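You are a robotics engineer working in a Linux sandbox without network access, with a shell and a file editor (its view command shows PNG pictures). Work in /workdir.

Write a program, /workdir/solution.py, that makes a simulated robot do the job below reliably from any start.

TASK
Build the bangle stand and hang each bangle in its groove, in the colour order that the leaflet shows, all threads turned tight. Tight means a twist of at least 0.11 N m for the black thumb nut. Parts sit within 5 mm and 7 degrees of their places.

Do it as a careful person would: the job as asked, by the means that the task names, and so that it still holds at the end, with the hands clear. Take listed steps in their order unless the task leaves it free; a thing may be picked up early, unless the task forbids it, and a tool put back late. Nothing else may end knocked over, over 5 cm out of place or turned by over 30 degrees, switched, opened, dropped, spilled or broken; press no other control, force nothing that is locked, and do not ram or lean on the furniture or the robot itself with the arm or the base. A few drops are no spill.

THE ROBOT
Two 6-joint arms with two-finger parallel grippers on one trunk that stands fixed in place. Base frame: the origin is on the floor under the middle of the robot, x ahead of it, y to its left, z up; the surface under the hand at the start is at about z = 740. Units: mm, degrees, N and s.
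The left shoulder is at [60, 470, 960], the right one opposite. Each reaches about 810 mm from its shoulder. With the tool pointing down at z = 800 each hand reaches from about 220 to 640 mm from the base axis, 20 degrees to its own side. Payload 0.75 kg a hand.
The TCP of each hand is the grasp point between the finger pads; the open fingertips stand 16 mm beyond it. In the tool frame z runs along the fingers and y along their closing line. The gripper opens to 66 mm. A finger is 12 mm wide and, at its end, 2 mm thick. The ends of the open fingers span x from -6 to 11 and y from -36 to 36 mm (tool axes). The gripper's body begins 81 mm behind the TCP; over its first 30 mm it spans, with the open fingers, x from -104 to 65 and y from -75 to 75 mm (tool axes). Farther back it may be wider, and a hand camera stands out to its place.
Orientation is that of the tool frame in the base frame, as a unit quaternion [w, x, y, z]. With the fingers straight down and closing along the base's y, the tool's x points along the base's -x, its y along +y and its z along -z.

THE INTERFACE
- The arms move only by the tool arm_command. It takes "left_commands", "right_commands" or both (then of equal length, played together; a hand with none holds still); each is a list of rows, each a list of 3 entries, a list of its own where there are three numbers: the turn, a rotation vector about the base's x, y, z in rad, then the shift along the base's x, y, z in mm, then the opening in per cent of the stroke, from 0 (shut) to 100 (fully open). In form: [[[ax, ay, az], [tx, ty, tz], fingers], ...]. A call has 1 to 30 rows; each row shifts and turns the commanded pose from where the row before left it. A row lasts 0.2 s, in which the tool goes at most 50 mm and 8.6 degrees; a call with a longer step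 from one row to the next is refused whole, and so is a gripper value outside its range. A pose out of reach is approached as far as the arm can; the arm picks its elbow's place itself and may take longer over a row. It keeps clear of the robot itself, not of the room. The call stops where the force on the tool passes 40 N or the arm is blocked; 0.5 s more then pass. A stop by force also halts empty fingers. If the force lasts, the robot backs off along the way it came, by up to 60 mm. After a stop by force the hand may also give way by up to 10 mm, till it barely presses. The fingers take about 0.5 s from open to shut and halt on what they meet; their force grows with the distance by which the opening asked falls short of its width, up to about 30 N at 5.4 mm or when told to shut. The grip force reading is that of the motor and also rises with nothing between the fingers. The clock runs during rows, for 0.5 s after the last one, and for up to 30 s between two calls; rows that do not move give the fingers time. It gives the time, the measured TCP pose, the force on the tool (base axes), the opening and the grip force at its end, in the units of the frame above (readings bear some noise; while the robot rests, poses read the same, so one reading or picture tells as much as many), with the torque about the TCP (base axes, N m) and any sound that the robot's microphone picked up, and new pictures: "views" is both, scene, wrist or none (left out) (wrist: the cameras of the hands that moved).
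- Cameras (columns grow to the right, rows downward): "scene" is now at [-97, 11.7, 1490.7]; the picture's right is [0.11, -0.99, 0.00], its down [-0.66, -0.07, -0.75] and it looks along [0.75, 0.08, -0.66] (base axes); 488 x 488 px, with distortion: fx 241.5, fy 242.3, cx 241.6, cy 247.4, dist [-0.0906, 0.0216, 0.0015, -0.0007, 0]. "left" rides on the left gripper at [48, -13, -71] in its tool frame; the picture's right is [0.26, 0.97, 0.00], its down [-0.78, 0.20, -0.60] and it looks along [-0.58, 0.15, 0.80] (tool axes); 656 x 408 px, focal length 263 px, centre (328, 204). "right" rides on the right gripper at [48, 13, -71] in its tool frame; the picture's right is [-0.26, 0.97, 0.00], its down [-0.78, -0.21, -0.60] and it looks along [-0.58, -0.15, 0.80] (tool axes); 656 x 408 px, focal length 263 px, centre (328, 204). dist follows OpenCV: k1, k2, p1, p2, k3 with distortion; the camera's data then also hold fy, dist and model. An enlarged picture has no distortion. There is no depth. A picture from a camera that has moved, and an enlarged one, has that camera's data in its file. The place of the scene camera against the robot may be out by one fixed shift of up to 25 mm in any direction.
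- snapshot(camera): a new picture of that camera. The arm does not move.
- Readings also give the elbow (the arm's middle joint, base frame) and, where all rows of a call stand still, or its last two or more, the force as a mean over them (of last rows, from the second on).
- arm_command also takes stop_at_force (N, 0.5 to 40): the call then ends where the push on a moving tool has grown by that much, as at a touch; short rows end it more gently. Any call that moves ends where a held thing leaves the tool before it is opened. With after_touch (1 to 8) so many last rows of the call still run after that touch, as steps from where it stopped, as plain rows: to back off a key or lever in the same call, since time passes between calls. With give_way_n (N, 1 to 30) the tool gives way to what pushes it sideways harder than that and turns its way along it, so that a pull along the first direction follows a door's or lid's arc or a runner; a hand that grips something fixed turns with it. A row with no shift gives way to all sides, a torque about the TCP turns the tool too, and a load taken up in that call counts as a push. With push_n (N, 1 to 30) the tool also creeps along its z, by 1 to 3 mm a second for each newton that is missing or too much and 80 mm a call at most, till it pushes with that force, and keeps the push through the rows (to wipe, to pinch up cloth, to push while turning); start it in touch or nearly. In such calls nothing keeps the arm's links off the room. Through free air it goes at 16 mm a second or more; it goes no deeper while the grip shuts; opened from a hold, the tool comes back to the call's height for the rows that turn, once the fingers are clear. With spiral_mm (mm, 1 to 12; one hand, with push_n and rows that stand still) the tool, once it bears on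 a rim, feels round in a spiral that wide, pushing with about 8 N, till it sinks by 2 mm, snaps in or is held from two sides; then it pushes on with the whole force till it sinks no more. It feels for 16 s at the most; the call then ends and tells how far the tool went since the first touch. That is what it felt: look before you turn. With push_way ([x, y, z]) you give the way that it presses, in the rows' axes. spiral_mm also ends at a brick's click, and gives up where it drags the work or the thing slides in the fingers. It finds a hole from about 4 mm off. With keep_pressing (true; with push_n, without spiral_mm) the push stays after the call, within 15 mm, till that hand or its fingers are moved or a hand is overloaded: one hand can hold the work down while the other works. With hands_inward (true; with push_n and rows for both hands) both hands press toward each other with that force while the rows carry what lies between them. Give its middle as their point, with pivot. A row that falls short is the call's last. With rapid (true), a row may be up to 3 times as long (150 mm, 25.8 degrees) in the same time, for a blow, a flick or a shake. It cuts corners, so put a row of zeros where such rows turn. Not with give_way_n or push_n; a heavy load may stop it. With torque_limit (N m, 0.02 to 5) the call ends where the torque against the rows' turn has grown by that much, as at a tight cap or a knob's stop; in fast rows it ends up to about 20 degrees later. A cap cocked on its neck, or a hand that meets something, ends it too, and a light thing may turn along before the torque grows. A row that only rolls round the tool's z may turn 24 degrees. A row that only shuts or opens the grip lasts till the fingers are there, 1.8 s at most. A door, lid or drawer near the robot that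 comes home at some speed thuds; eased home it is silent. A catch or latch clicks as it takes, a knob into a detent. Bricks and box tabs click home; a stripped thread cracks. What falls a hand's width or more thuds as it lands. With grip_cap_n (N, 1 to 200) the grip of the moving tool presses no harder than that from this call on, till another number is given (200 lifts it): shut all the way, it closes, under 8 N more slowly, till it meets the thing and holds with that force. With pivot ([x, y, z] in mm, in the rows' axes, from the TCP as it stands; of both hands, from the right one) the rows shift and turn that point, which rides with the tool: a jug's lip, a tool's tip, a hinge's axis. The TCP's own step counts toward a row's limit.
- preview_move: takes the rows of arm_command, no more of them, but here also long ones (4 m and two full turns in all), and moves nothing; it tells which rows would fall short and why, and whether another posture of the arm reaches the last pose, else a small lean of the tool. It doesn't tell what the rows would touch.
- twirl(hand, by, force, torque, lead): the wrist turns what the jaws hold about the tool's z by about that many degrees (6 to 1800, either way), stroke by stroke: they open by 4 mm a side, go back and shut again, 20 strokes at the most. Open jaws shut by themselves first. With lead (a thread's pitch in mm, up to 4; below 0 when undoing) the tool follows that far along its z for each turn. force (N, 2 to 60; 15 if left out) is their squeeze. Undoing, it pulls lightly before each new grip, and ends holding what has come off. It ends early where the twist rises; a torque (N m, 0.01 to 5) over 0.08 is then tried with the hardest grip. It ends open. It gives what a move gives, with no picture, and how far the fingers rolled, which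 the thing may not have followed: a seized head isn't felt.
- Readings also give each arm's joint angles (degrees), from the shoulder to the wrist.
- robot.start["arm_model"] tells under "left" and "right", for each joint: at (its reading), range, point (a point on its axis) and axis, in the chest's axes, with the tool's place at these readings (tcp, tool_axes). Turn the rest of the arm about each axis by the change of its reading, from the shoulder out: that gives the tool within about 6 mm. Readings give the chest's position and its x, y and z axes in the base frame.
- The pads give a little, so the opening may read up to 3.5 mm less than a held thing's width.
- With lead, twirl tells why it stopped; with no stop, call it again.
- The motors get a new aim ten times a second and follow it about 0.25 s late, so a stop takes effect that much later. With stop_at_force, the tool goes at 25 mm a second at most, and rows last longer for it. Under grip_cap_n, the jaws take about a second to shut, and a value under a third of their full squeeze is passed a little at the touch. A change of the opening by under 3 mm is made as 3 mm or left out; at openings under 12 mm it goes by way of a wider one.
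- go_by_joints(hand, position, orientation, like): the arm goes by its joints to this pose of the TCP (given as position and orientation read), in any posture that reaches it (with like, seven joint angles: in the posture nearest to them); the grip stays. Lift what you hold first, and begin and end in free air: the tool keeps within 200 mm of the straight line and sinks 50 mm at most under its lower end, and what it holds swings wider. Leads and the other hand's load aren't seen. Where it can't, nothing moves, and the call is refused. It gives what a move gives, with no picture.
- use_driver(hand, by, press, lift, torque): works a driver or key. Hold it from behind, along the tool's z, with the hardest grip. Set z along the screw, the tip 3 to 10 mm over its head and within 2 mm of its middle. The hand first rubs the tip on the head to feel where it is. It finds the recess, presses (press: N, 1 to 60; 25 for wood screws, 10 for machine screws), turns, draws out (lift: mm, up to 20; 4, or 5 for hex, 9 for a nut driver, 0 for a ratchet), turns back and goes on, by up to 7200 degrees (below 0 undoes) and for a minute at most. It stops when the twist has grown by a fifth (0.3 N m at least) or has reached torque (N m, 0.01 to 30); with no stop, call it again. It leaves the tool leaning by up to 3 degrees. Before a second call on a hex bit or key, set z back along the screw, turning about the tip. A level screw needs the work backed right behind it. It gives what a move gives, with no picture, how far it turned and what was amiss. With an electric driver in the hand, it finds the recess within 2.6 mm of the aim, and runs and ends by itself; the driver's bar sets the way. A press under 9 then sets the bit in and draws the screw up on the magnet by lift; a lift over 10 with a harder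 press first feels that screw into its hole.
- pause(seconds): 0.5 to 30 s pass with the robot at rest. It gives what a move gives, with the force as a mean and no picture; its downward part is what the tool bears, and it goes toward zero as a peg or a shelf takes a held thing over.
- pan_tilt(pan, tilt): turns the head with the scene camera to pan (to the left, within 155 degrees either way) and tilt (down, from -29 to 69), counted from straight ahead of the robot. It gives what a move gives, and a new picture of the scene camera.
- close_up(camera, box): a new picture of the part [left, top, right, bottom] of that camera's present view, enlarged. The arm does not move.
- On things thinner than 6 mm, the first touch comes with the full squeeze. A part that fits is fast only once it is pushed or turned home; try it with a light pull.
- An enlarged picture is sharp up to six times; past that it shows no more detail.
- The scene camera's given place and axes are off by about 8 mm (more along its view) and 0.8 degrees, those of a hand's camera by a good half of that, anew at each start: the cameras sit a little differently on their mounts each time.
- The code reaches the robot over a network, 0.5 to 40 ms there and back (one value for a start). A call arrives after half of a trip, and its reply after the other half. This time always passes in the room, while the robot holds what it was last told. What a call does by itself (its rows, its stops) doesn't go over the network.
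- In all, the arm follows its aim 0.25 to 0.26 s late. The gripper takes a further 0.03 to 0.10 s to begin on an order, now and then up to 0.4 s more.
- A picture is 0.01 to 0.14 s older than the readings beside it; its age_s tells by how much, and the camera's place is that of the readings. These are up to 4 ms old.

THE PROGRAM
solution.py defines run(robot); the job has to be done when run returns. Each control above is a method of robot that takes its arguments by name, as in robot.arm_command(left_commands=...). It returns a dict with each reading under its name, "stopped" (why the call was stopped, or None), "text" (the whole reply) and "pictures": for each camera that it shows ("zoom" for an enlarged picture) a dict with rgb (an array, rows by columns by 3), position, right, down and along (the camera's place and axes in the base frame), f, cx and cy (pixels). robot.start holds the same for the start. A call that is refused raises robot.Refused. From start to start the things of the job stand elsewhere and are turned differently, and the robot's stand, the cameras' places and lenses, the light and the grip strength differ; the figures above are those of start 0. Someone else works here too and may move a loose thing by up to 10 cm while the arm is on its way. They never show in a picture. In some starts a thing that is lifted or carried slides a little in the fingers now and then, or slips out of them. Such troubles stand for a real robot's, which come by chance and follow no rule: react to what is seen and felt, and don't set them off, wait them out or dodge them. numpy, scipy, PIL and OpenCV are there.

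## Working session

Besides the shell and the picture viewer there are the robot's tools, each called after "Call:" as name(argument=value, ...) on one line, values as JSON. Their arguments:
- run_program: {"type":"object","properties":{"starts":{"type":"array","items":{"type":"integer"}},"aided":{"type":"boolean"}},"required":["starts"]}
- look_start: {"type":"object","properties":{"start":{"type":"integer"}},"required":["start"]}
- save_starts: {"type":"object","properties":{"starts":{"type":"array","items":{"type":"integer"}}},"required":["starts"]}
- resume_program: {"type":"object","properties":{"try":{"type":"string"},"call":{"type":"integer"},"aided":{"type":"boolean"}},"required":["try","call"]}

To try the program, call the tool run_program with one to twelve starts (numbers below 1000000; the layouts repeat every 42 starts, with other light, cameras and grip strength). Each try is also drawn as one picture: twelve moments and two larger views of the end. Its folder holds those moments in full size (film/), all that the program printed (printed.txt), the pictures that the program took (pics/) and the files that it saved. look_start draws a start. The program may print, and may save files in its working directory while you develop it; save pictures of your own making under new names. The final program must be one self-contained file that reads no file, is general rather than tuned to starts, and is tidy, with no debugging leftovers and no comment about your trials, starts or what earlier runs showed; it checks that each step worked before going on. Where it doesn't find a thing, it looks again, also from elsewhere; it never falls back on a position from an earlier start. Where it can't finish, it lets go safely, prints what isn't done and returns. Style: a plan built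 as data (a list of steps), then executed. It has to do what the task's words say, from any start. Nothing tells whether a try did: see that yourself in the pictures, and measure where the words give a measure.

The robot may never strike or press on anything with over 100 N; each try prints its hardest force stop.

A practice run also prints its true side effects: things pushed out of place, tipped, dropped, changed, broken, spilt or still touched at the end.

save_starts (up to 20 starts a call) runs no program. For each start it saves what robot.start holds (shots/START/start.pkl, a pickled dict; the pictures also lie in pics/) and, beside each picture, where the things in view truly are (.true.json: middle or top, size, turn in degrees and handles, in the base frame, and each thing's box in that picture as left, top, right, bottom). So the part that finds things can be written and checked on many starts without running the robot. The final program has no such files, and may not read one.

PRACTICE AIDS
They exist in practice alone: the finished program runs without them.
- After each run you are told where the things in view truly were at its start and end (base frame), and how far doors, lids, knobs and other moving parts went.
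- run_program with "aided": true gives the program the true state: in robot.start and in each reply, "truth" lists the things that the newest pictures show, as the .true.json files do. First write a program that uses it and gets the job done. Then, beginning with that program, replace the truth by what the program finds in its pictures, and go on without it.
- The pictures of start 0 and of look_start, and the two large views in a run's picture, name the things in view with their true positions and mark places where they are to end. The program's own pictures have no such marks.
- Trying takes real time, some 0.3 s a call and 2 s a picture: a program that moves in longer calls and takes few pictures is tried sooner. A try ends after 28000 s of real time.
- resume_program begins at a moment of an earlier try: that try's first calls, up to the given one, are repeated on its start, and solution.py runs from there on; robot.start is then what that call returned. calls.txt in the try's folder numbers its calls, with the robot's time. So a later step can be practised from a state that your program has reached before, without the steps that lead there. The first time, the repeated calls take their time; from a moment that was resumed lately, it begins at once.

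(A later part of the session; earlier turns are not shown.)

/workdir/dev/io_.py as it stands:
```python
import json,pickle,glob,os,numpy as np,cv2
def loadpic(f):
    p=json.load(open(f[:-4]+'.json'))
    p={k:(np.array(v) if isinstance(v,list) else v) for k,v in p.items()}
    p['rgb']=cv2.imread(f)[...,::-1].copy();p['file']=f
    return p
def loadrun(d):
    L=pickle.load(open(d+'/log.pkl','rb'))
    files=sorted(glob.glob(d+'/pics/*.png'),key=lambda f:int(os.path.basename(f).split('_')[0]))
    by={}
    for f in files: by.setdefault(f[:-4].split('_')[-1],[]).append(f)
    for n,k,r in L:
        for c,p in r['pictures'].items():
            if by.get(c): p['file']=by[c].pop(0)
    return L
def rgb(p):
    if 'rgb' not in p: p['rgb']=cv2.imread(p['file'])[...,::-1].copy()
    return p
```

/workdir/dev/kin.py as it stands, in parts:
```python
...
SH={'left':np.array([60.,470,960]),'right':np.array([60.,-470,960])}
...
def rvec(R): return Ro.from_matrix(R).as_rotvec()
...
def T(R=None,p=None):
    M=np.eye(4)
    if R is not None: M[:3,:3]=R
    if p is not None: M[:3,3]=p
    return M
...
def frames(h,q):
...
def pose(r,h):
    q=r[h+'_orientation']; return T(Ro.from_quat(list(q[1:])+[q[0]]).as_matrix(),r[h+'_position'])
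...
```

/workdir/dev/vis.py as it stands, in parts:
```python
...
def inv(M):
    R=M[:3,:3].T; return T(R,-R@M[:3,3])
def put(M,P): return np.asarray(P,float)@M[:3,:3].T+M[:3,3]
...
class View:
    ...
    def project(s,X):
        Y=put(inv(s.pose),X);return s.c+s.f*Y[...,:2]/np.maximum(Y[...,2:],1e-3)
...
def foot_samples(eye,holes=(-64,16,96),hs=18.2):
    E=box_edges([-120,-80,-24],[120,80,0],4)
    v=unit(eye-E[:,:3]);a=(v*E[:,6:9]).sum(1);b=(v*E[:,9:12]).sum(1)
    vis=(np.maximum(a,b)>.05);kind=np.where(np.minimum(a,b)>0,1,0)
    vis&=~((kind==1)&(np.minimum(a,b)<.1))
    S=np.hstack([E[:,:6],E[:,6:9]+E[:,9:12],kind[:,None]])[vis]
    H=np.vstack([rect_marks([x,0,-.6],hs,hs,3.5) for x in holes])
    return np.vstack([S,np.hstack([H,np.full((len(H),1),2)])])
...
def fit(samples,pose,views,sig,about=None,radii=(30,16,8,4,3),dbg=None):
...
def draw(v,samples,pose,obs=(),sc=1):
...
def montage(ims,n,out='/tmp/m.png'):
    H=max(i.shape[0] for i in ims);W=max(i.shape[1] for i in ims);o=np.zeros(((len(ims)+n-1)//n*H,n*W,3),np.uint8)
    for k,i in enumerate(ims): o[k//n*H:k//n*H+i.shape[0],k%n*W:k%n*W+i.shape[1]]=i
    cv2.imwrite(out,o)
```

Call:
run_program(starts=[0,9], aided=true)

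```text
start 0: the program ran to its end; ended at 242 s after 192 calls; force stops 0; side effects: none; picture: runs/008_start0/film.png
truly, at the start (base frame, mm): bangle stand foot middle [459.0, 92.0, 752.0], turned -87.0 degrees; price sign middle [526.0, -270.0, 772.0], turned -80.0 degrees; short post middle [528.0, 290.0, 801.0], turned -102.0 degrees; long velvet roll middle [320.0, 355.0, 764.0], turned 91.0 degrees; red bangle middle [426.0, -224.0, 777.0], turned -80.0 degrees; orange bangle middle [321.0, -156.0, 777.0], turned -80.0 degrees; yellow bangle middle [349.0, -322.0, 777.0], turned -80.0 degrees; green bangle middle [433.0, -265.0, 777.0], turned -80.0 degrees; middling post middle [557.0, 423.0, 826.0], turned -102.0 degrees; long velvet roll middle [410.0, 384.0, 764.0], turned -102.0 degrees; teal bangle middle [335.0, -239.0, 777.0], turned -80.0 degrees; blue bangle middle [412.0, -141.0, 777.0], turned -80.0 degrees; purple bangle middle [440.0, -307.0, 777.0], turned -80.0 degrees; pink bangle middle [328.0, -198.0, 777.0], turned -80.0 degrees; tall post middle [543.0, 356.0, 851.0], turned -102.0 degrees; short velvet roll middle [482.0, 319.0, 764.0], turned -108.0 degrees
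truly, at the end (base frame, mm): bangle stand foot middle [459.0, 92.0, 752.0], turned -87.0 degrees; price sign middle [526.0, -270.0, 772.0], turned -80.0 degrees; short post middle [528.0, 290.0, 801.0], turned -102.0 degrees; long velvet roll middle [320.0, 355.0, 764.0], turned 91.0 degrees; red bangle middle [426.0, -224.0, 777.0], turned -80.0 degrees; orange bangle middle [321.0, -156.0, 777.0], turned -80.0 degrees; yellow bangle middle [349.0, -322.0, 777.0], turned -80.0 degrees; green bangle middle [433.0, -265.0, 777.0], turned -80.0 degrees; long velvet roll middle [410.0, 384.0, 764.0], turned -102.0 degrees; teal bangle middle [335.0, -239.0, 777.0], turned -80.0 degrees; blue bangle middle [412.0, -141.0, 777.0], turned -80.0 degrees; purple bangle middle [440.0, -307.0, 777.0], turned -80.0 degrees; pink bangle middle [328.0, -198.0, 777.0], turned -80.0 degrees; tall post middle [543.0, 356.0, 851.0], turned -102.0 degrees; short velvet roll middle [482.0, 319.0, 764.0], turned -108.0 degrees; white bangle middle [342.0, -281.0, 777.0], turned -80.0 degrees
left jump [-0.3 -1.1  0.  -0.1  0.  -0.1] 1.6 None
right jump [ 0.4 -1.3  0.1 -0.   0.   0.6] 2.7 None

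start 9: the program ran to its end; ended at 229 s after 192 calls; force stops 0; side effects: none; picture: runs/008_start9/film.png
truly, at the start (base frame, mm): bangle stand foot middle [504.0, 9.0, 752.0], turned -88.0 degrees; price sign middle [594.0, -348.0, 772.0], turned -92.0 degrees; short post middle [600.0, 245.0, 801.0], turned -100.0 degrees; long velvet roll middle [418.0, 348.0, 764.0], turned -100.0 degrees; red bangle middle [504.0, -283.0, 777.0], turned -92.0 degrees; orange bangle middle [415.0, -196.0, 777.0], turned -92.0 degrees; yellow bangle middle [409.0, -364.0, 777.0], turned -92.0 degrees; green bangle middle [503.0, -325.0, 777.0], turned -92.0 degrees; middling post middle [625.0, 379.0, 826.0], turned -100.0 degrees; long velvet roll middle [479.0, 337.0, 764.0], turned -100.0 degrees; teal bangle middle [412.0, -280.0, 777.0], turned -92.0 degrees; blue bangle middle [507.0, -199.0, 777.0], turned -92.0 degrees; purple bangle middle [501.0, -367.0, 777.0], turned -92.0 degrees; pink bangle middle [414.0, -238.0, 777.0], turned -92.0 degrees; tall post middle [613.0, 312.0, 851.0], turned -100.0 degrees; short velvet roll middle [513.0, 240.0, 764.0], turned 82.0 degrees
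truly, at the end (base frame, mm): bangle stand foot middle [504.0, 9.0, 752.0], turned -88.0 degrees; price sign middle [594.0, -348.0, 772.0], turned -92.0 degrees; short post middle [600.0, 245.0, 801.0], turned -100.0 degrees; long velvet roll middle [418.0, 348.0, 764.0], turned -100.0 degrees; red bangle middle [504.0, -283.0, 777.0], turned -92.0 degrees; orange bangle middle [415.0, -196.0, 777.0], turned -92.0 degrees; yellow bangle middle [409.0, -364.0, 777.0], turned -92.0 degrees; green bangle middle [503.0, -325.0, 777.0], turned -92.0 degrees; middling post middle [625.0, 379.0, 826.0], turned -100.0 degrees; long velvet roll middle [479.0, 337.0, 764.0], turned -100.0 degrees; teal bangle middle [412.0, -280.0, 777.0], turned -92.0 degrees; blue bangle middle [507.0, -199.0, 777.0], turned -92.0 degrees; purple bangle middle [501.0, -367.0, 777.0], turned -92.0 degrees; pink bangle middle [414.0, -238.0, 777.0], turned -92.0 degrees; tall post middle [613.0, 312.0, 851.0], turned -100.0 degrees; short velvet roll middle [513.0, 240.0, 764.0], turned 82.0 degrees
left jump [-0.2 -1.2  0.2 -0.1 -0.3 -0.2] 1.7 None
right jump [-0.4 -1.2  0.1 -0.  -0.2 -0.2] 2.8 None
```

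```bash
cd /workdir; cat > /tmp/t.py <<'E'
import sys; sys.path.insert(0,'/workdir/dev')
from io_ import *; from vis import *; from kin import *
np.set_printoptions(precision=2,suppress=True,linewidth=170)
out={}
for s,F in((0,T(Rz(np.radians(3)),[459,92,764])),(9,T(Rz(np.radians(2)),[504,9,764]))):
  L=loadrun(f'runs/008_start{s}');D=[];prev={}
  for i,(n,k,r) in enumerate(L):
    if n=='start': continue
    h=k.get('hand') or [x for x in SH if x+'_commands' in k][0]
    q=qof(r,h);d=dict(h=h,q=q,qc=ik(h,k['cmd']),q0=prev.get(h,q),ramp=k.get('ramp',0),P=pose(r,h),force=r[h+'_contact_force'],mom=r[h+'_moment']);prev[h]=q
    p=r['pictures'].get(h)
    if p is not None:
        v=View(rgb(p));del p['rgb']
        M,H,res=fit(foot_samples,F,[v],[.06]*3+[15]*3,about=v.pose[:3,3],radii=(40,30,16,8,4,3,3))
        d.update(rel=inv(v.pose)@M,H=H,cam=v.pose,n=len(res),med=np.median(np.abs(res)),M=M)
    D.append(d)
  out[s]=(F,D)
pickle.dump(out,open('/workdir/dev/cal.pkl','wb'))
import cv2
im=np.full((4*260,6*280,3),255,np.uint8)
for a,(s,h) in enumerate([(0,'left'),(0,'right'),(9,'left'),(9,'right')]):
    D=[d for d in out[s][1] if d['h']==h]
    for j in range(6):
        o=np.array([j*280+140,a*260+130]);cv2.line(im,(o[0]-130,o[1]),(o[0]+130,o[1]),(200,200,200))
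        for y in(-1,1):cv2.line(im,(o[0]-130,o[1]+60*y),(o[0]+130,o[1]+60*y),(230,230,230))
        for rp,col in((10,(255,0,0)),(20,(0,0,255))):
            R=[d for d in D if d['ramp']==rp];x=np.degrees([d['qc'][j] for d in R]);y=np.degrees([d['qc'][j]-d['q'][j] for d in R]);x-=x[-1]
            cv2.polylines(im,[np.int32(o+np.c_[x*60,-y*60])],False,col)
        for d in D:
            if not d['ramp']: cv2.circle(im,np.int32(o+[np.clip(np.degrees(d['q'][j]-d['q0'][j])*5,-130,130),-60*np.degrees(d['qc'][j]-d['q'][j])]),2,(0,140,0),-1)
cv2.imwrite('/tmp/m.png',im)
print([ (d['n'],round(d['med'],2)) for d in out[9][1] if 'n' in d and not d['ramp']][:30])
E
python3 /tmp/t.py | sed 's/np.float64//g'
```

```text
[(321, (0.28)), (307, (0.19)), (238, (0.16)), (310, (0.15)), (300, (0.14)), (361, (0.26)), (270, (0.19)), (249, (0.12)), (334, (0.14)), (244, (0.17)), (209, (0.07)), (259, (0.33)), (194, (0.11)), (254, (0.14)), (281, (0.28)), (301, (0.26)), (167, (0.1)), (168, (0.13)), (258, (0.22)), (273, (0.21)), (302, (0.26)), (304, (0.18)), (310, (0.14)), (334, (0.26)), (260, (0.17)), (291, (0.22)), (285, (0.19)), (309, (0.24)), (331, (0.28)), (229, (0.08))]
```

View /tmp/m.png

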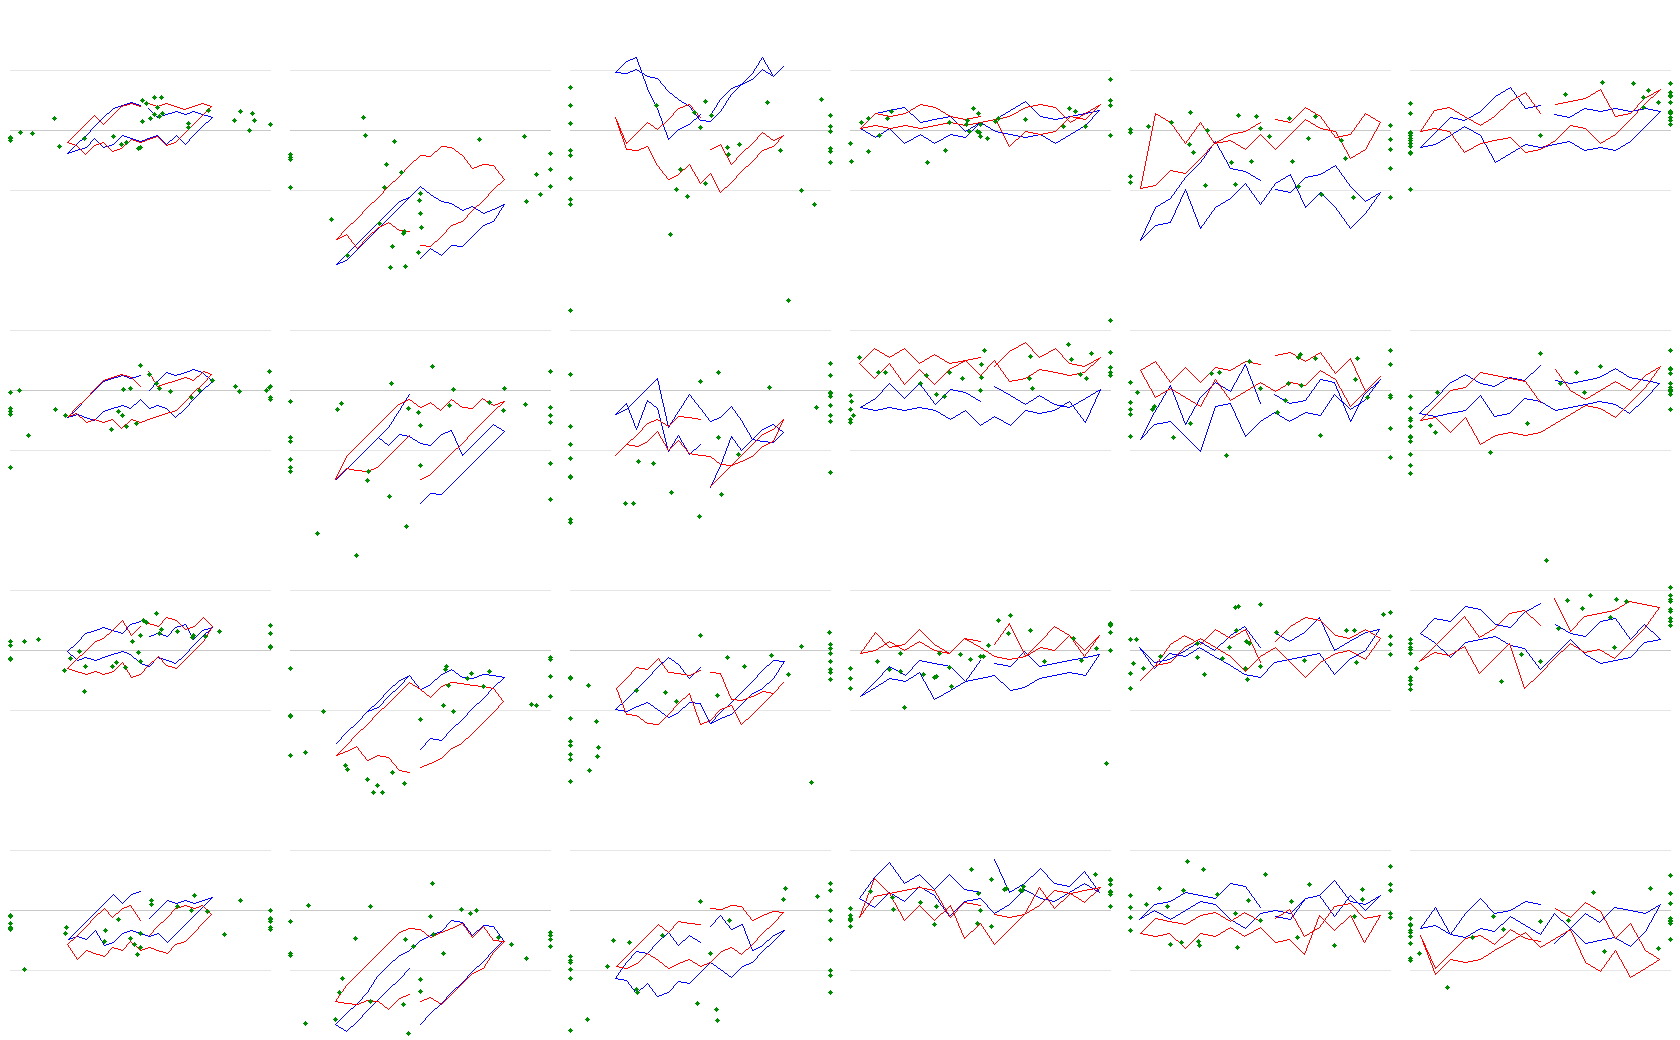

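```bash
cd /workdir; cat > /tmp/c.py <<'E'
import sys; sys.path.insert(0,'/workdir/dev')
from io_ import *; from vis import *; from kin import *
from scipy.optimize import least_squares
np.set_printoptions(precision=2,suppress=True,linewidth=190)
out=pickle.load(open('/workdir/dev/cal.pkl','rb'))
def axes(h,Fr):
    s=SG[h];return np.array([s*Fr[0][:3,2],Fr[1][:3,1],Fr[2][:3,1],s*Fr[3][:3,2],Fr[4][:3,1],s*Fr[5][:3,2]]),np.array([f[:3,3] for f in Fr[:6]])
def grav(h,q):
    Fr=frames(h,q);A,P=axes(h,Fr)
    ms=[(1,.8,[20,0,210]),(2,.32,[0,0,105]),(3,.41,[0,0,50]),(4,.12,[0,0,45]),(5,.75,[-8,0,0])]
    t=np.zeros(6)
    for l,m,c in ms:
        X=put(Fr[l],c)
        for j in range(l+1): t[j]+=A[j]@np.cross(X-P[j],[0,0,-9.81*m])/1000
    return t
def ex(x): return T(rot(x[:3]),x[3:])
def run(s,h,use,ramp=False):
    F,D=out[s];D=[d for d in D if d['h']==h and 'rel' in d and (ramp or not d['ramp']) and d['n']>150]
    for d in D:
        d['tau']=grav(h,d['q']);d['dir']=np.tanh((d['q']-d['q0'])/np.radians(.3));d['X']=inv(d['P'])@d['cam']
        Fr=frames(h,d['q']);A,P=axes(h,Fr);J=np.c_[A,np.cross(A,d['P'][:3,3]-P)].T;d['A']=A;d['Pj']=P
    def model(x,d):
        dq=np.radians(x[:6]+use[0]*x[6:12]*d['tau']+use[1]*x[12:18]*d['dir']+use[2]*x[18:24]*np.tanh(d['tau']/.03))
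        M=fk(h,d['q']+dq)@inv(fk(h,d['q']))@d['P']
        return M@d['X']@ex(np.r_[np.radians(x[24:27]),x[27:30]]),M
    def errs(x):
        Fx=F@T(Rz(np.radians(x[30])),[x[31],x[32],0]);E=[]
        for d in D:
            C,M=model(x,d);Cm=Fx@inv(d['rel']);dl=Cm@inv(C)
            E.append(np.r_[np.degrees(rvec(dl[:3,:3])),put(dl,Fx[:3,3])-Fx[:3,3],put(dl,M[:3,3])-M[:3,3]])
        return np.array(E)
    sd=np.r_[[3]*6,[2]*6,[.5]*6,[.5]*6,[.5]*3,[4]*3,.3,.4,.4]
    f=lambda x: np.r_[(errs(x)[:,:6]/([.2]*3+[.7]*3)).ravel(),x/sd]
    r=least_squares(f,np.zeros(33),loss='soft_l1');x=r.x;E=errs(x)
    print(s,h,use,'rms',np.sqrt((E**2).mean(0)),'\n   off',x[:6],'k',x[6:12],'\n   dir',x[12:18],'gsign',x[18:24],'he',x[24:30],x[30:])
    return D,E
if __name__=='__main__':
  for s in(0,9):
    for h in SH:
        run(s,h,(0,0,0));run(s,h,(1,1,1))
E
python3 /tmp/c.py
```

```text
0 left (0, 0, 0) rms [0.17 0.27 0.13 0.5  0.7  0.96 0.98 1.19 1.53] 
   off [ 1.67  0.47 -0.88 -3.83 -0.47  1.53] k [ 0. -0.  0. -0.  0. -0.] 
   dir [ 0.  0. -0.  0. -0.  0.] gsign [0. 0. 0. 0. 0. 0.] he [ 0.1   0.02  0.02 -0.86  3.47 -5.91] [-0.11  3.86 -1.27]
0 left (1, 1, 1) rms [0.16 0.24 0.11 0.54 0.74 1.06 0.83 1.2  1.61] 
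   off [ 1.85 -0.87  0.04 -3.8  -0.57  1.34] k [-0.    0.09 -0.05  0.92  0.63 -0.06] 
   dir [-0.01 -0.01 -0.01  0.01 -0.01  0.03] gsign [ 0.   -0.02  0.   -0.02 -0.05 -0.14] he [ 0.01 -0.01 -0.   -0.6   2.41 -4.96] [-0.47  0.85 -0.48]
0 right (0, 0, 0) rms [0.3  0.23 0.23 1.87 3.4  1.82 3.23 2.59 3.05] 
   off [-0.15  0.54 -0.8   1.    0.67  1.53] k [-0. -0.  0. -0. -0. -0.] 
   dir [-0.  0. -0. -0. -0. -0.] gsign [-0.  0.  0.  0.  0.  0.] he [ 0.37 -0.1   0.03 -4.13  1.78 -6.25] [0.34 0.18 0.18]
0 right (1, 1, 1) rms [0.3  0.23 0.24 1.63 3.46 1.68 3.09 2.61 2.95] 
   off [-0.15  0.29 -0.18  1.    0.67  1.53] k [-0.    0.02 -0.13  0.17 -0.13 -0.01] 
   dir [-0.02  0.03  0.04 -0.   -0.04  0.03] gsign [-0.    0.01 -0.   -0.    0.06 -0.02] he [ 0.32 -0.08  0.05 -4.12  1.89 -6.1 ] [0.34 0.07 0.04]
9 left (0, 0, 0) rms [0.23 0.3  0.15 2.13 1.51 1.08 1.89 2.28 1.74] 
   off [ 0.06  0.61 -0.34  1.72 -1.31 -0.25] k [-0. -0.  0.  0. -0.  0.] 
   dir [-0. -0. -0. -0.  0. -0.] gsign [-0.  0.  0. -0. -0. -0.] he [ 0.21  0.32  0.26 -1.48  7.39 -5.14] [-0.05  0.94 -5.32]
9 left (1, 1, 1) rms [0.21 0.32 0.14 2.24 1.5  0.78 1.78 2.28 1.69] 
   off [ 0.06  0.13 -0.33  1.74 -1.34 -0.22] k [ 0.    0.03  0.03 -0.01 -0.05 -0.02] 
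   dir [ 0.01  0.04  0.06 -0.02 -0.03 -0.02] gsign [ 0.    0.16 -0.01  0.12  0.12 -0.05] he [ 0.08  0.3   0.24 -1.43  7.64 -4.79] [-0.01  0.84 -4.91]
9 right (0, 0, 0) rms [0.34 0.68 0.26 2.69 2.98 2.09 4.88 2.77 3.6 ] 
   off [ 0.31  0.34 -0.08 -0.36  0.01 -4.03] k [ 0. -0. -0.  0.  0.  0.] 
   dir [ 0.  0. -0.  0.  0. -0.] gsign [ 0.  0. -0.  0. -0. -0.] he [ -0.32   0.41   0.21  -1.35   4.38 -11.77] [ 0.3  -0.1  -0.15]
9 right (1, 1, 1) rms [0.32 0.69 0.26 2.58 2.88 2.11 4.96 2.73 3.3 ] 
   off [ 0.23  0.08  1.43 -0.35  0.02 -4.  ] k [-0.    0.03 -0.42 -0.49  1.37 -0.07] 
   dir [-0.03  0.09  0.06 -0.06  0.04 -0.05] gsign [-0.    0.    0.04  0.07 -0.1  -0.15] he [ -0.22   0.42   0.19  -0.61   3.94 -11.18] [ 0.22 -0.06 -0.09]
```

```bash
cd /workdir; cat > /tmp/c2.py <<'E'
import sys; sys.path.insert(0,'/tmp')
from c import *
def lin(s,h,terms,ramp=False,show=False):
    F,D=out[s];D=[d for d in D if d['h']==h and 'rel' in d and (ramp or not d['ramp']) and d['n']>150]
    rows=[];ys=[];sd=[];c=F[:3,3]
    for d in D:
        Fr=frames(h,d['q']);A,P=axes(h,Fr);tau=grav(h,d['q']);dr=np.tanh((d['q']-d['q0'])/np.radians(.3))
        dl=F@inv(d['rel'])@inv(d['cam']);ys.append(np.r_[np.degrees(rvec(dl[:3,:3])),put(dl,c)-c])
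        R=lambda a,p:np.r_[a,np.radians(1)*np.cross(a,c-p)];S=lambda a:np.r_[0,0,0,a]
        J=[R(A[j],P[j]) for j in range(6)];col=[];sd=[];names=[]
        def add(n,cs,s_): col.extend(cs);sd.extend([s_]*len(cs));names.append((n,len(cs)))
        add('off',J,3);C=d['cam']
        add('heR',[R(C[:3,i],C[:3,3]) for i in range(3)],.5);add('het',[S(C[:3,i]) for i in range(3)],5)
        add('foot',[R(np.eye(3)[2],c),S(np.eye(3)[0]),S(np.eye(3)[1])],.3)
        if 'baset' in terms: add('baset',[S(e) for e in np.eye(3)],5)
        if 'baseR' in terms: add('baseR',[R(e,SH[h]) for e in np.eye(3)[:2]],1)
        if 'len' in terms: add('len',[S(Fr[1][:3,2]),S(Fr[2][:3,2]),S(Fr[4][:3,2])],5)
        if 'linkt' in terms:
            for j in range(5): add('lt%d'%j,[S(Fr[j][:3,i]) for i in range(3)],5)
        if 'linkR' in terms:
            for j in range(5): add('lR%d'%j,[R(Fr[j][:3,i],P[j]) for i in range(3)],1)
        if 'k' in terms: add('k',[J[j]*tau[j] for j in range(6)],2)
        if 'dir' in terms: add('dir',[J[j]*dr[j] for j in range(6)],.5)
        if 'gs' in terms: add('gs',[J[j]*np.tanh(tau[j]/.03) for j in range(6)],.5)
        if 'gain' in terms: add('gain',[J[j]*d['q'][j] for j in range(6)],2)
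        if 'harm' in terms:
            add('sin',[J[j]*np.sin(d['q'][j]) for j in range(6)],2);add('cos',[J[j]*np.cos(d['q'][j]) for j in range(6)],2)
        if 'f' in terms:
            add('f',[S(C[:3,2]*(C[:3,2]@(c-C[:3,3]))/100)],2)
        rows.append(np.array(col).T)
    A=np.vstack(rows);y=np.concatenate(ys);w=np.tile(1/np.array([.15]*3+[.5]*3),len(D));w0=w.copy()
    for it in range(5):
        x=np.linalg.solve((A*w[:,None]).T@(A*w[:,None])+np.diag(1/np.array(sd)**2),(A*w[:,None]).T@(y*w));e=y-A@x;w=w0/np.sqrt(1+(e*w0/3)**2)
    E=e.reshape(-1,6);print(s,h,terms,np.sqrt((E**2).mean(0)))
    if show:
        i=0;o=''
        for n,k in names: o+=f' {n} {x[i:i+k]}';i+=k
        print('    ',o)
    return D,E
if __name__=='__main__':
  for s in(0,9):
    for h in SH:
        for t in [(),('f',),('baset','baseR'),('len',),('gain',),('harm',),('linkt',),('linkt','linkR')]: lin(s,h,t)
        lin(s,h,('baset','baseR','len','f','gain','k'),show=True)
E
python3 /tmp/c2.py
```

```text
0 left () [0.17 0.29 0.16 0.49 0.71 1.16]
0 left ('f',) [0.17 0.29 0.12 0.53 0.63 0.83]
0 left ('baset', 'baseR') [0.13 0.19 0.09 0.44 0.62 0.62]
0 left ('len',) [0.16 0.26 0.17 0.46 0.73 1.06]
0 left ('gain',) [0.16 0.25 0.1  0.48 0.66 1.  ]
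0 left ('harm',) [0.17 0.25 0.11 0.45 0.61 0.97]
0 left ('linkt',) [0.15 0.23 0.12 0.48 0.71 0.61]
0 left ('linkt', 'linkR') [0.15 0.2  0.1  0.31 0.58 0.62]
0 left ('baset', 'baseR', 'len', 'f', 'gain', 'k') [0.14 0.16 0.06 0.22 0.51 0.52]
      off [ 1.75 -0.38 -2.14 -4.08 -0.31  1.36] heR [-0.07  0.15  0.1 ] het [-1.16  0.7  -1.62] foot [ 0.12 -0.03  0.01] baset [-8.1   2.22  1.55] baseR [0.4  1.18] len [ 2.43  1.13 -1.74] k [ 0.    0.05  0.16 -0.21 -0.25  0.02] gain [-0.31 -0.5   0.06 -0.02 -0.02  0.02] f [-0.61]
0 right () [0.3  0.23 0.24 1.92 3.44 1.83]
0 right ('f',) [0.31 0.23 0.23 1.67 2.83 1.8 ]
0 right ('baset', 'baseR') [0.29 0.22 0.23 1.9  3.4  1.79]
0 right ('len',) [0.3  0.23 0.23 1.69 3.16 1.68]
0 right ('gain',) [0.31 0.23 0.23 1.7  3.15 1.9 ]
0 right ('harm',) [0.32 0.25 0.23 1.59 3.05 1.73]
0 right ('linkt',) [0.3  0.23 0.23 1.73 2.92 1.55]
0 right ('linkt', 'linkR') [0.27 0.23 0.24 1.87 2.54 1.58]
0 right ('baset', 'baseR', 'len', 'f', 'gain', 'k') [0.26 0.23 0.24 1.46 2.46 1.51]
      off [0.22 0.64 1.8  0.91 0.19 1.61] heR [ 0.26 -0.36 -0.14] het [-3.79 -2.58  0.73] foot [-0.04 -0.    0.  ] baset [-0.46  0.94  6.37] baseR [-0.2   0.62] len [ 3.26 -2.57  2.01] k [ 0.    0.05 -0.5  -0.09  0.21  0.01] gain [-0.48 -0.96 -0.41  0.31 -0.11  0.12] f [-2.41]
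9 left () [0.23 0.32 0.15 2.19 1.74 1.77]
9 left ('f',) [0.23 0.32 0.15 1.02 1.03 1.47]
9 left ('baset', 'baseR') [0.2  0.3  0.15 2.03 1.61 0.69]
9 left ('len',) [0.23 0.3  0.15 1.83 1.76 1.28]
9 left ('gain',) [0.24 0.35 0.18 2.53 1.69 1.35]
9 left ('harm',) [0.25 0.48 0.14 1.71 2.25 0.75]
9 left ('linkt',) [0.23 0.29 0.15 1.13 1.46 0.86]
9 left ('linkt', 'linkR') [0.21 0.25 0.14 1.04 1.94 0.83]
9 left ('baset', 'baseR', 'len', 'f', 'gain', 'k') [0.24 0.27 0.13 0.67 0.92 0.58]
      off [ 0.26  0.05  0.91  1.79 -1.22 -0.24] heR [0.34 0.24 0.2 ] het [-1.87  4.75  2.64] foot [-0.09 -0.02  0.03] baset [-4.5   7.8   0.48] baseR [ 0.3  -0.01] len [ 4.31 -1.78 -0.48] k [ 0.    0.26 -0.45 -1.13  0.27  0.01] gain [-0.45 -2.01 -0.24 -0.78 -0.09 -0.13] f [-1.89]
9 right () [0.36 0.67 0.27 2.79 3.01 2.17]
9 right ('f',) [0.36 0.67 0.27 2.63 2.62 1.98]
9 right ('baset', 'baseR') [0.33 0.7  0.27 2.81 3.08 2.18]
9 right ('len',) [0.35 0.67 0.27 2.45 2.72 1.79]
9 right ('gain',) [0.38 0.68 0.27 2.61 2.81 1.92]
9 right ('harm',) [0.4  0.7  0.27 2.41 2.72 1.84]
9 right ('linkt',) [0.34 0.68 0.27 2.52 2.58 1.38]
9 right ('linkt', 'linkR') [0.33 0.69 0.25 2.57 2.41 1.44]
9 right ('baset', 'baseR', 'len', 'f', 'gain', 'k') [0.3  0.64 0.27 2.43 2.3  1.28]
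      off [ 0.77 -0.34 -0.47 -0.41 -1.91 -3.91] heR [-0.4   0.21  0.03] het [ 0.08 -2.11 -3.45] foot [0.03 0.01 0.01] baset [ 2.63  2.14 11.5 ] baseR [0.36 0.16] len [ 0.55 -8.68 -1.54] k [ 0.    0.52 -0.6  -0.52  1.9   0.08] gain [-0.74 -2.58  0.93 -0.57  0.97  0.01] f [-2.31]
```

```bash
cd /workdir; cat > /tmp/c3.py <<'E'
import sys; sys.path.insert(0,'/workdir/dev')
from io_ import *; from vis import *; from kin import *
np.set_printoptions(precision=3,suppress=True,linewidth=170)
out=pickle.load(open('/workdir/dev/cal.pkl','rb'));ims=[]
for s in (0,9):
  L=loadrun(f'runs/008_start{s}')[1:];F,D=out[s]
  for h in SH:
    HH=0;bb=0;rs=[]
    for (n,k,r),d in zip(L,D):
        if d['h']!=h or 'rel' not in d or d['ramp'] or d['n']<150: continue
        v=View(rgb(r['pictures'][h]));o=[]
        M,H,res=fit(foot_samples,d['M'],[v],[.06]*3+[15]*3,about=v.pose[:3,3],radii=(4,3),dbg=o)
        _,S,e,nn=o[0]
        if s==9 and h=='right' and len(ims)<4: ims.append(draw(v,foot_samples,M,o))
        k=S[:,9]!=2;S,e,nn=S[k],e[k],nn[k]
        X=put(M,S[:,:3]);Y=put(inv(v.pose),X);dd=((e-v.project(X))*nn).sum(1);x=Y[:,:2]/Y[:,2:]
        G=np.c_[nn*v.f/Y[:,2:],-(nn*Y[:,:2]).sum(1)*v.f/Y[:,2]**2]@v.pose[:3,:3].T
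        Jp=np.c_[np.cross(X-v.pose[:3,3],G),G];Gb=G@M[:3,:3]
        Jg=np.c_[(nn*x).sum(1),nn,(nn*x).sum(1)*v.f*(x**2).sum(1),Gb[:,2]*(S[:,2]<-23.9),Gb[:,0]*S[:,0]/120,(S[:,9]==0),nn[:,1]*x[:,1]]
        w=1/(1+(dd/.7)**2);Jp*=w[:,None];Jg*=w[:,None];dd=dd*w
        Pn=np.eye(len(dd))-Jp@np.linalg.solve(Jp.T@Jp+1e-6*np.eye(6),Jp.T)
        HH=HH+Jg.T@Pn@Jg;bb=bb+Jg.T@Pn@dd;rs.append((Pn@Jg,Pn@dd))
    x=np.linalg.solve(HH+1e-4*np.eye(8),bb)
    print(s,h,'df,cx,cy,k1,bottom,len,edge,fy',x,'rms',np.concatenate([b for a,b in rs]).std(),np.concatenate([b-a@x for a,b in rs]).std())
montage(ims,2)
E
python3 /tmp/c3.py
```

```text
0 left df,cx,cy,k1,bottom,len,edge,fy [-1.405 -0.036 -0.081 -0.005  2.663  0.282  0.058  0.335] rms 0.1274183870767795 0.10172207677482793
0 right df,cx,cy,k1,bottom,len,edge,fy [-2.718  0.324 -4.959 -0.001  3.087  0.362  0.295  2.602] rms 0.1686288041498819 0.11801825129252334
9 left df,cx,cy,k1,bottom,len,edge,fy [-4.234  0.729 -7.919 -0.006  1.665 -0.097 -0.286  2.896] rms 0.17036694383079895 0.13452994811573005
9 right df,cx,cy,k1,bottom,len,edge,fy [ -6.055   0.595 -10.154  -0.004   3.121   0.58    0.443   2.71 ] rms 0.17365546367163068 0.12750895828994915
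```

```bash
cd /workdir; sed -i 's/box_edges(\[-120,-80,-24\]/box_edges([-120,-80,-21.5]/' dev/vis.py; cat > /tmp/c4.py <<'E'
import sys; sys.path.insert(0,'/tmp')
from c import *
import os
if not os.path.exists('/tmp/obs.pkl'):
  O={}
  for s in (0,9):
    L=loadrun(f'runs/008_start{s}')[1:];F,D=out[s]
    for (n,k,r),d in zip(L,D):
        if 'rel' not in d or d['n']<150: continue
        v=View(rgb(r['pictures'][d['h']]));o=[];del r['pictures'][d['h']]['rgb']
        M,H,res=fit(foot_samples,d['M'],[v],[.06]*3+[15]*3,about=v.pose[:3,3],radii=(8,4,3),dbg=o)
        O.setdefault((s,d['h']),[]).append(dict(d,obs=o[0][1:],rel=inv(v.pose)@M))
  pickle.dump(O,open('/tmp/obs.pkl','wb'))
O=pickle.load(open('/tmp/obs.pkl','rb'))
def lin(s,h,terms,ramp=False,show=False):
    F=out[s][0];D=[d for d in O[s,h] if ramp or not d['ramp']];c=F[:3,3];HH=0;bb=0;keep=[]
    N=np.diag(1/np.array([.1]*3+[.3]*3)**2)
    for d in D:
        Fr=frames(h,d['q']);A,P=axes(h,Fr);tau=grav(h,d['q']);dr=np.tanh((d['q']-d['q0'])/np.radians(.3))
        Cm=F@inv(d['rel']);dl=Cm@inv(d['cam']);t=d['P'][:3,3];y=np.r_[np.degrees(rvec(dl[:3,:3])),put(dl,t)-t]
        R=lambda a,p:np.r_[a,np.radians(1)*np.cross(a,t-p)];S=lambda a:np.r_[0,0,0,a]
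        J=[R(A[j],P[j]) for j in range(6)];col=[];sd=[];names=[]
        def add(n,cs,s_): col.extend(cs);sd.extend([s_]*len(cs));names.append((n,len(cs)))
        add('off',J,3);C=d['cam']
        add('heR',[R(C[:3,i],C[:3,3]) for i in range(3)],.7);add('het',[S(C[:3,i]) for i in range(3)],5)
        add('foot',[R(np.eye(3)[2],c),S(np.eye(3)[0]),S(np.eye(3)[1])],.3)
        if 'baset' in terms: add('baset',[S(e) for e in np.eye(3)],5)
        if 'baseR' in terms: add('baseR',[R(e,SH[h]) for e in np.eye(3)[:2]],1)
        if 'len' in terms: add('len',[S(Fr[1][:3,2]),S(Fr[2][:3,2]),S(Fr[4][:3,2])],5)
        if 'k' in terms: add('k',[J[j]*tau[j] for j in range(6)],2)
        if 'dir' in terms: add('dir',[J[j]*dr[j] for j in range(6)],.5)
        if 'gs' in terms: add('gs',[J[j]*np.tanh(tau[j]/.03) for j in range(6)],.5)
        if 'gain' in terms: add('gain',[J[j]*d['q'][j] for j in range(6)],2)
        B=np.array(col).T
        Sm,e,nn=d['obs'];X=put(F,Sm[:,:3]);Y=put(inv(Cm),X);x=Y[:,:2]/Y[:,2:];f=263;dd=((e-[327.5,203.5]-f*x)*nn).sum(1)
        G=np.c_[nn*f/Y[:,2:],-(nn*Y[:,:2]).sum(1)*f/Y[:,2]**2]@Cm[:3,:3].T
        Jp=-np.c_[np.cross(X-t,G)*np.radians(1),G];Gb=G@F[:3,:3]
        Jg=np.c_[(nn*x).sum(1),nn,(nn*x).sum(1)*f*(x**2).sum(1),Gb[:,2]*(Sm[:,2]<-15),Gb[:,0]*Sm[:,0]/120,(Sm[:,9]==0),(Sm[:,9]==2),Gb[:,0]*(Sm[:,9]==2)]
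        sg=[10 if 'f' in terms else 1e-3]+[10 if 'c' in terms else 1e-3]*2+[.02 if 'k1' in terms else 1e-6,2,1e-3,.5,.5,1]
        names.append(('f,cx,cy,k1,bot,len,edge,hole,holex',9));sd+=sg
        w=1/(1+(dd/.5)**2)/.5*np.where(Sm[:,9]==2,.3,1)
        # dd + Jp y = Jp (B x + n) + Jg g
        Af=np.c_[Jp@B,Jg]*w[:,None];Jn=Jp*w[:,None];b=(dd+Jp@y)*w
        K=np.linalg.solve(Jn.T@Jn+N,Jn.T);HH=HH+Af.T@Af-Af.T@Jn@K@Af;bb=bb+Af.T@b-Af.T@Jn@K@b;keep.append((Af,b,K,Jn,w))
    x=np.linalg.solve(HH+np.diag(1/np.array(sd)**2),bb)
    E=np.array([K@(b-Af@x) for Af,b,K,Jn,w in keep]);pr=np.concatenate([(b-Af@x-Jn@K@(b-Af@x)) for Af,b,K,Jn,w in keep])*.5
    print(s,h,terms,np.sqrt((E**2).mean(0)),'px',pr.std().round(3))
    if show:
        i=0;o=''
        for n,k in names: o+=f' {n} {x[i:i+k]}';i+=k
        print('    ',o)
    return D,E
if __name__=='__main__':
  for s in(0,9):
    for h in SH:
        for t in [(),('f',),('f','c'),('f','c','k'),('f','c','baset','baseR')]: lin(s,h,t)
        lin(s,h,('baset','baseR','len','f','c','k1','k','dir','gs'),show=True)
E
python3 /tmp/c4.py
```

```text
0 left () [0.1  0.07 0.07 0.14 0.31 0.32] px 0.112
0 left ('f',) [0.1  0.07 0.07 0.14 0.31 0.33] px 0.112
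0 left ('f', 'c') [0.1  0.07 0.07 0.16 0.32 0.33] px 0.112
0 left ('f', 'c', 'k') [0.07 0.06 0.04 0.16 0.3  0.37] px 0.11
0 left ('f', 'c', 'baset', 'baseR') [0.03 0.03 0.05 0.13 0.23 0.27] px 0.101
0 left ('baset', 'baseR', 'len', 'f', 'c', 'k1', 'k', 'dir', 'gs') [0.03 0.03 0.04 0.11 0.22 0.24] px 0.098
      off [ 1.5  -0.79 -1.52 -4.12 -0.3   1.34] heR [-0.15  0.2   0.13] het [-1.42  0.74 -2.15] foot [ 0.13 -0.02 -0.  ] baset [-6.11 -0.17 -1.03] baseR [0.42 1.19] len [ 1.63  0.96 -2.34] k [ 0.   -0.    0.19 -0.2  -0.14 -0.12] dir [-0.01 -0.01 -0.03 -0.01 -0.01  0.01] gs [ 0.   -0.02 -0.04  0.    0.02 -0.26] f,cx,cy,k1,bot,len,edge,hole,holex [-0.55  0.16  0.36 -0.    0.53  0.   -0.2   0.34 -0.43]
0 right () [0.04 0.03 0.06 0.37 0.38 0.27] px 0.137
0 right ('f',) [0.05 0.03 0.06 0.36 0.36 0.27] px 0.137
0 right ('f', 'c') [0.04 0.03 0.06 0.36 0.3  0.26] px 0.134
0 right ('f', 'c', 'k') [0.05 0.03 0.05 0.35 0.31 0.26] px 0.133
0 right ('f', 'c', 'baset', 'baseR') [0.04 0.02 0.05 0.35 0.3  0.24] px 0.133
0 right ('baset', 'baseR', 'len', 'f', 'c', 'k1', 'k', 'dir', 'gs') [0.04 0.04 0.04 0.32 0.24 0.28] px 0.125
      off [-0.26  0.51 -0.53  0.93  0.75  1.58] heR [ 0.2  -0.28 -0.01] het [-2.04 -2.67 -1.78] foot [-0.01 -0.01 -0.02] baset [-3.83 -5.18  0.29] baseR [-0.01  0.36] len [5.32 1.27 0.58] k [ 0.   -0.02 -0.12 -0.14  0.37 -0.07] dir [-0.02  0.    0.   -0.03  0.02 -0.05] gs [ 0.    0.01 -0.01 -0.02 -0.05 -0.14] f,cx,cy,k1,bot,len,edge,hole,holex [-0.1   0.4   0.37 -0.    0.57  0.    0.03  0.17 -0.08]
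9 left () [0.07 0.06 0.06 0.32 0.21 0.38] px 0.134
9 left ('f',) [0.06 0.06 0.06 0.31 0.2  0.36] px 0.134
9 left ('f', 'c') [0.07 0.06 0.06 0.25 0.19 0.38] px 0.13
9 left ('f', 'c', 'k') [0.06 0.08 0.06 0.24 0.19 0.32] px 0.129
9 left ('f', 'c', 'baset', 'baseR') [0.04 0.05 0.07 0.24 0.17 0.27] px 0.123
9 left ('baset', 'baseR', 'len', 'f', 'c', 'k1', 'k', 'dir', 'gs') [0.04 0.05 0.06 0.16 0.14 0.25] px 0.117
      off [-0.31  0.96 -0.67  1.84 -1.39 -0.46] heR [0.24 0.12 0.11] het [-1.59  2.87  2.38] foot [-0.02 -0.02  0.02] baset [-5.46  6.43  4.36] baseR [0.39 0.03] len [ 3.41 -0.91  0.42] k [ 0.   -0.06  0.02 -0.21  0.31 -0.12] dir [ 0.02 -0.04 -0.05 -0.01 -0.01  0.02] gs [ 0.    0.12 -0.02  0.1  -0.02 -0.24] f,cx,cy,k1,bot,len,edge,hole,holex [-1.14  0.17 -0.42 -0.01  0.77  0.   -0.17  0.37 -0.24]
9 right () [0.08 0.12 0.09 1.82 0.68 0.72] px 0.249
9 right ('f',) [0.08 0.12 0.09 1.82 0.68 0.72] px 0.249
9 right ('f', 'c') [0.07 0.1  0.08 1.71 0.7  0.66] px 0.24
9 right ('f', 'c', 'k') [0.08 0.1  0.08 1.69 0.67 0.71] px 0.239
9 right ('f', 'c', 'baset', 'baseR') [0.07 0.11 0.09 1.67 0.78 0.62] px 0.237
9 right ('baset', 'baseR', 'len', 'f', 'c', 'k1', 'k', 'dir', 'gs') [0.09 0.14 0.1  1.56 0.7  0.62] px 0.226
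      off [ 0.48  1.32  1.73 -0.4   0.08 -3.44] heR [1.55 0.13 0.08] het [-0.79 -0.32 -2.83] foot [0.1  0.04 0.03] baset [10.34  7.59 -0.06] baseR [-0.07  0.36] len [ -3.58 -10.93  -3.04] k [ 0.   -0.09 -0.68 -0.22  0.6  -0.3 ] dir [ 0.01  0.01  0.04 -0.03  0.05 -0.  ] gs [ 0.    0.04  0.05  0.09  0.02 -0.62] f,cx,cy,k1,bot,len,edge,hole,holex [ -6.71  -0.45 -10.57  -0.     0.18  -0.     0.18   0.09   0.08]
```

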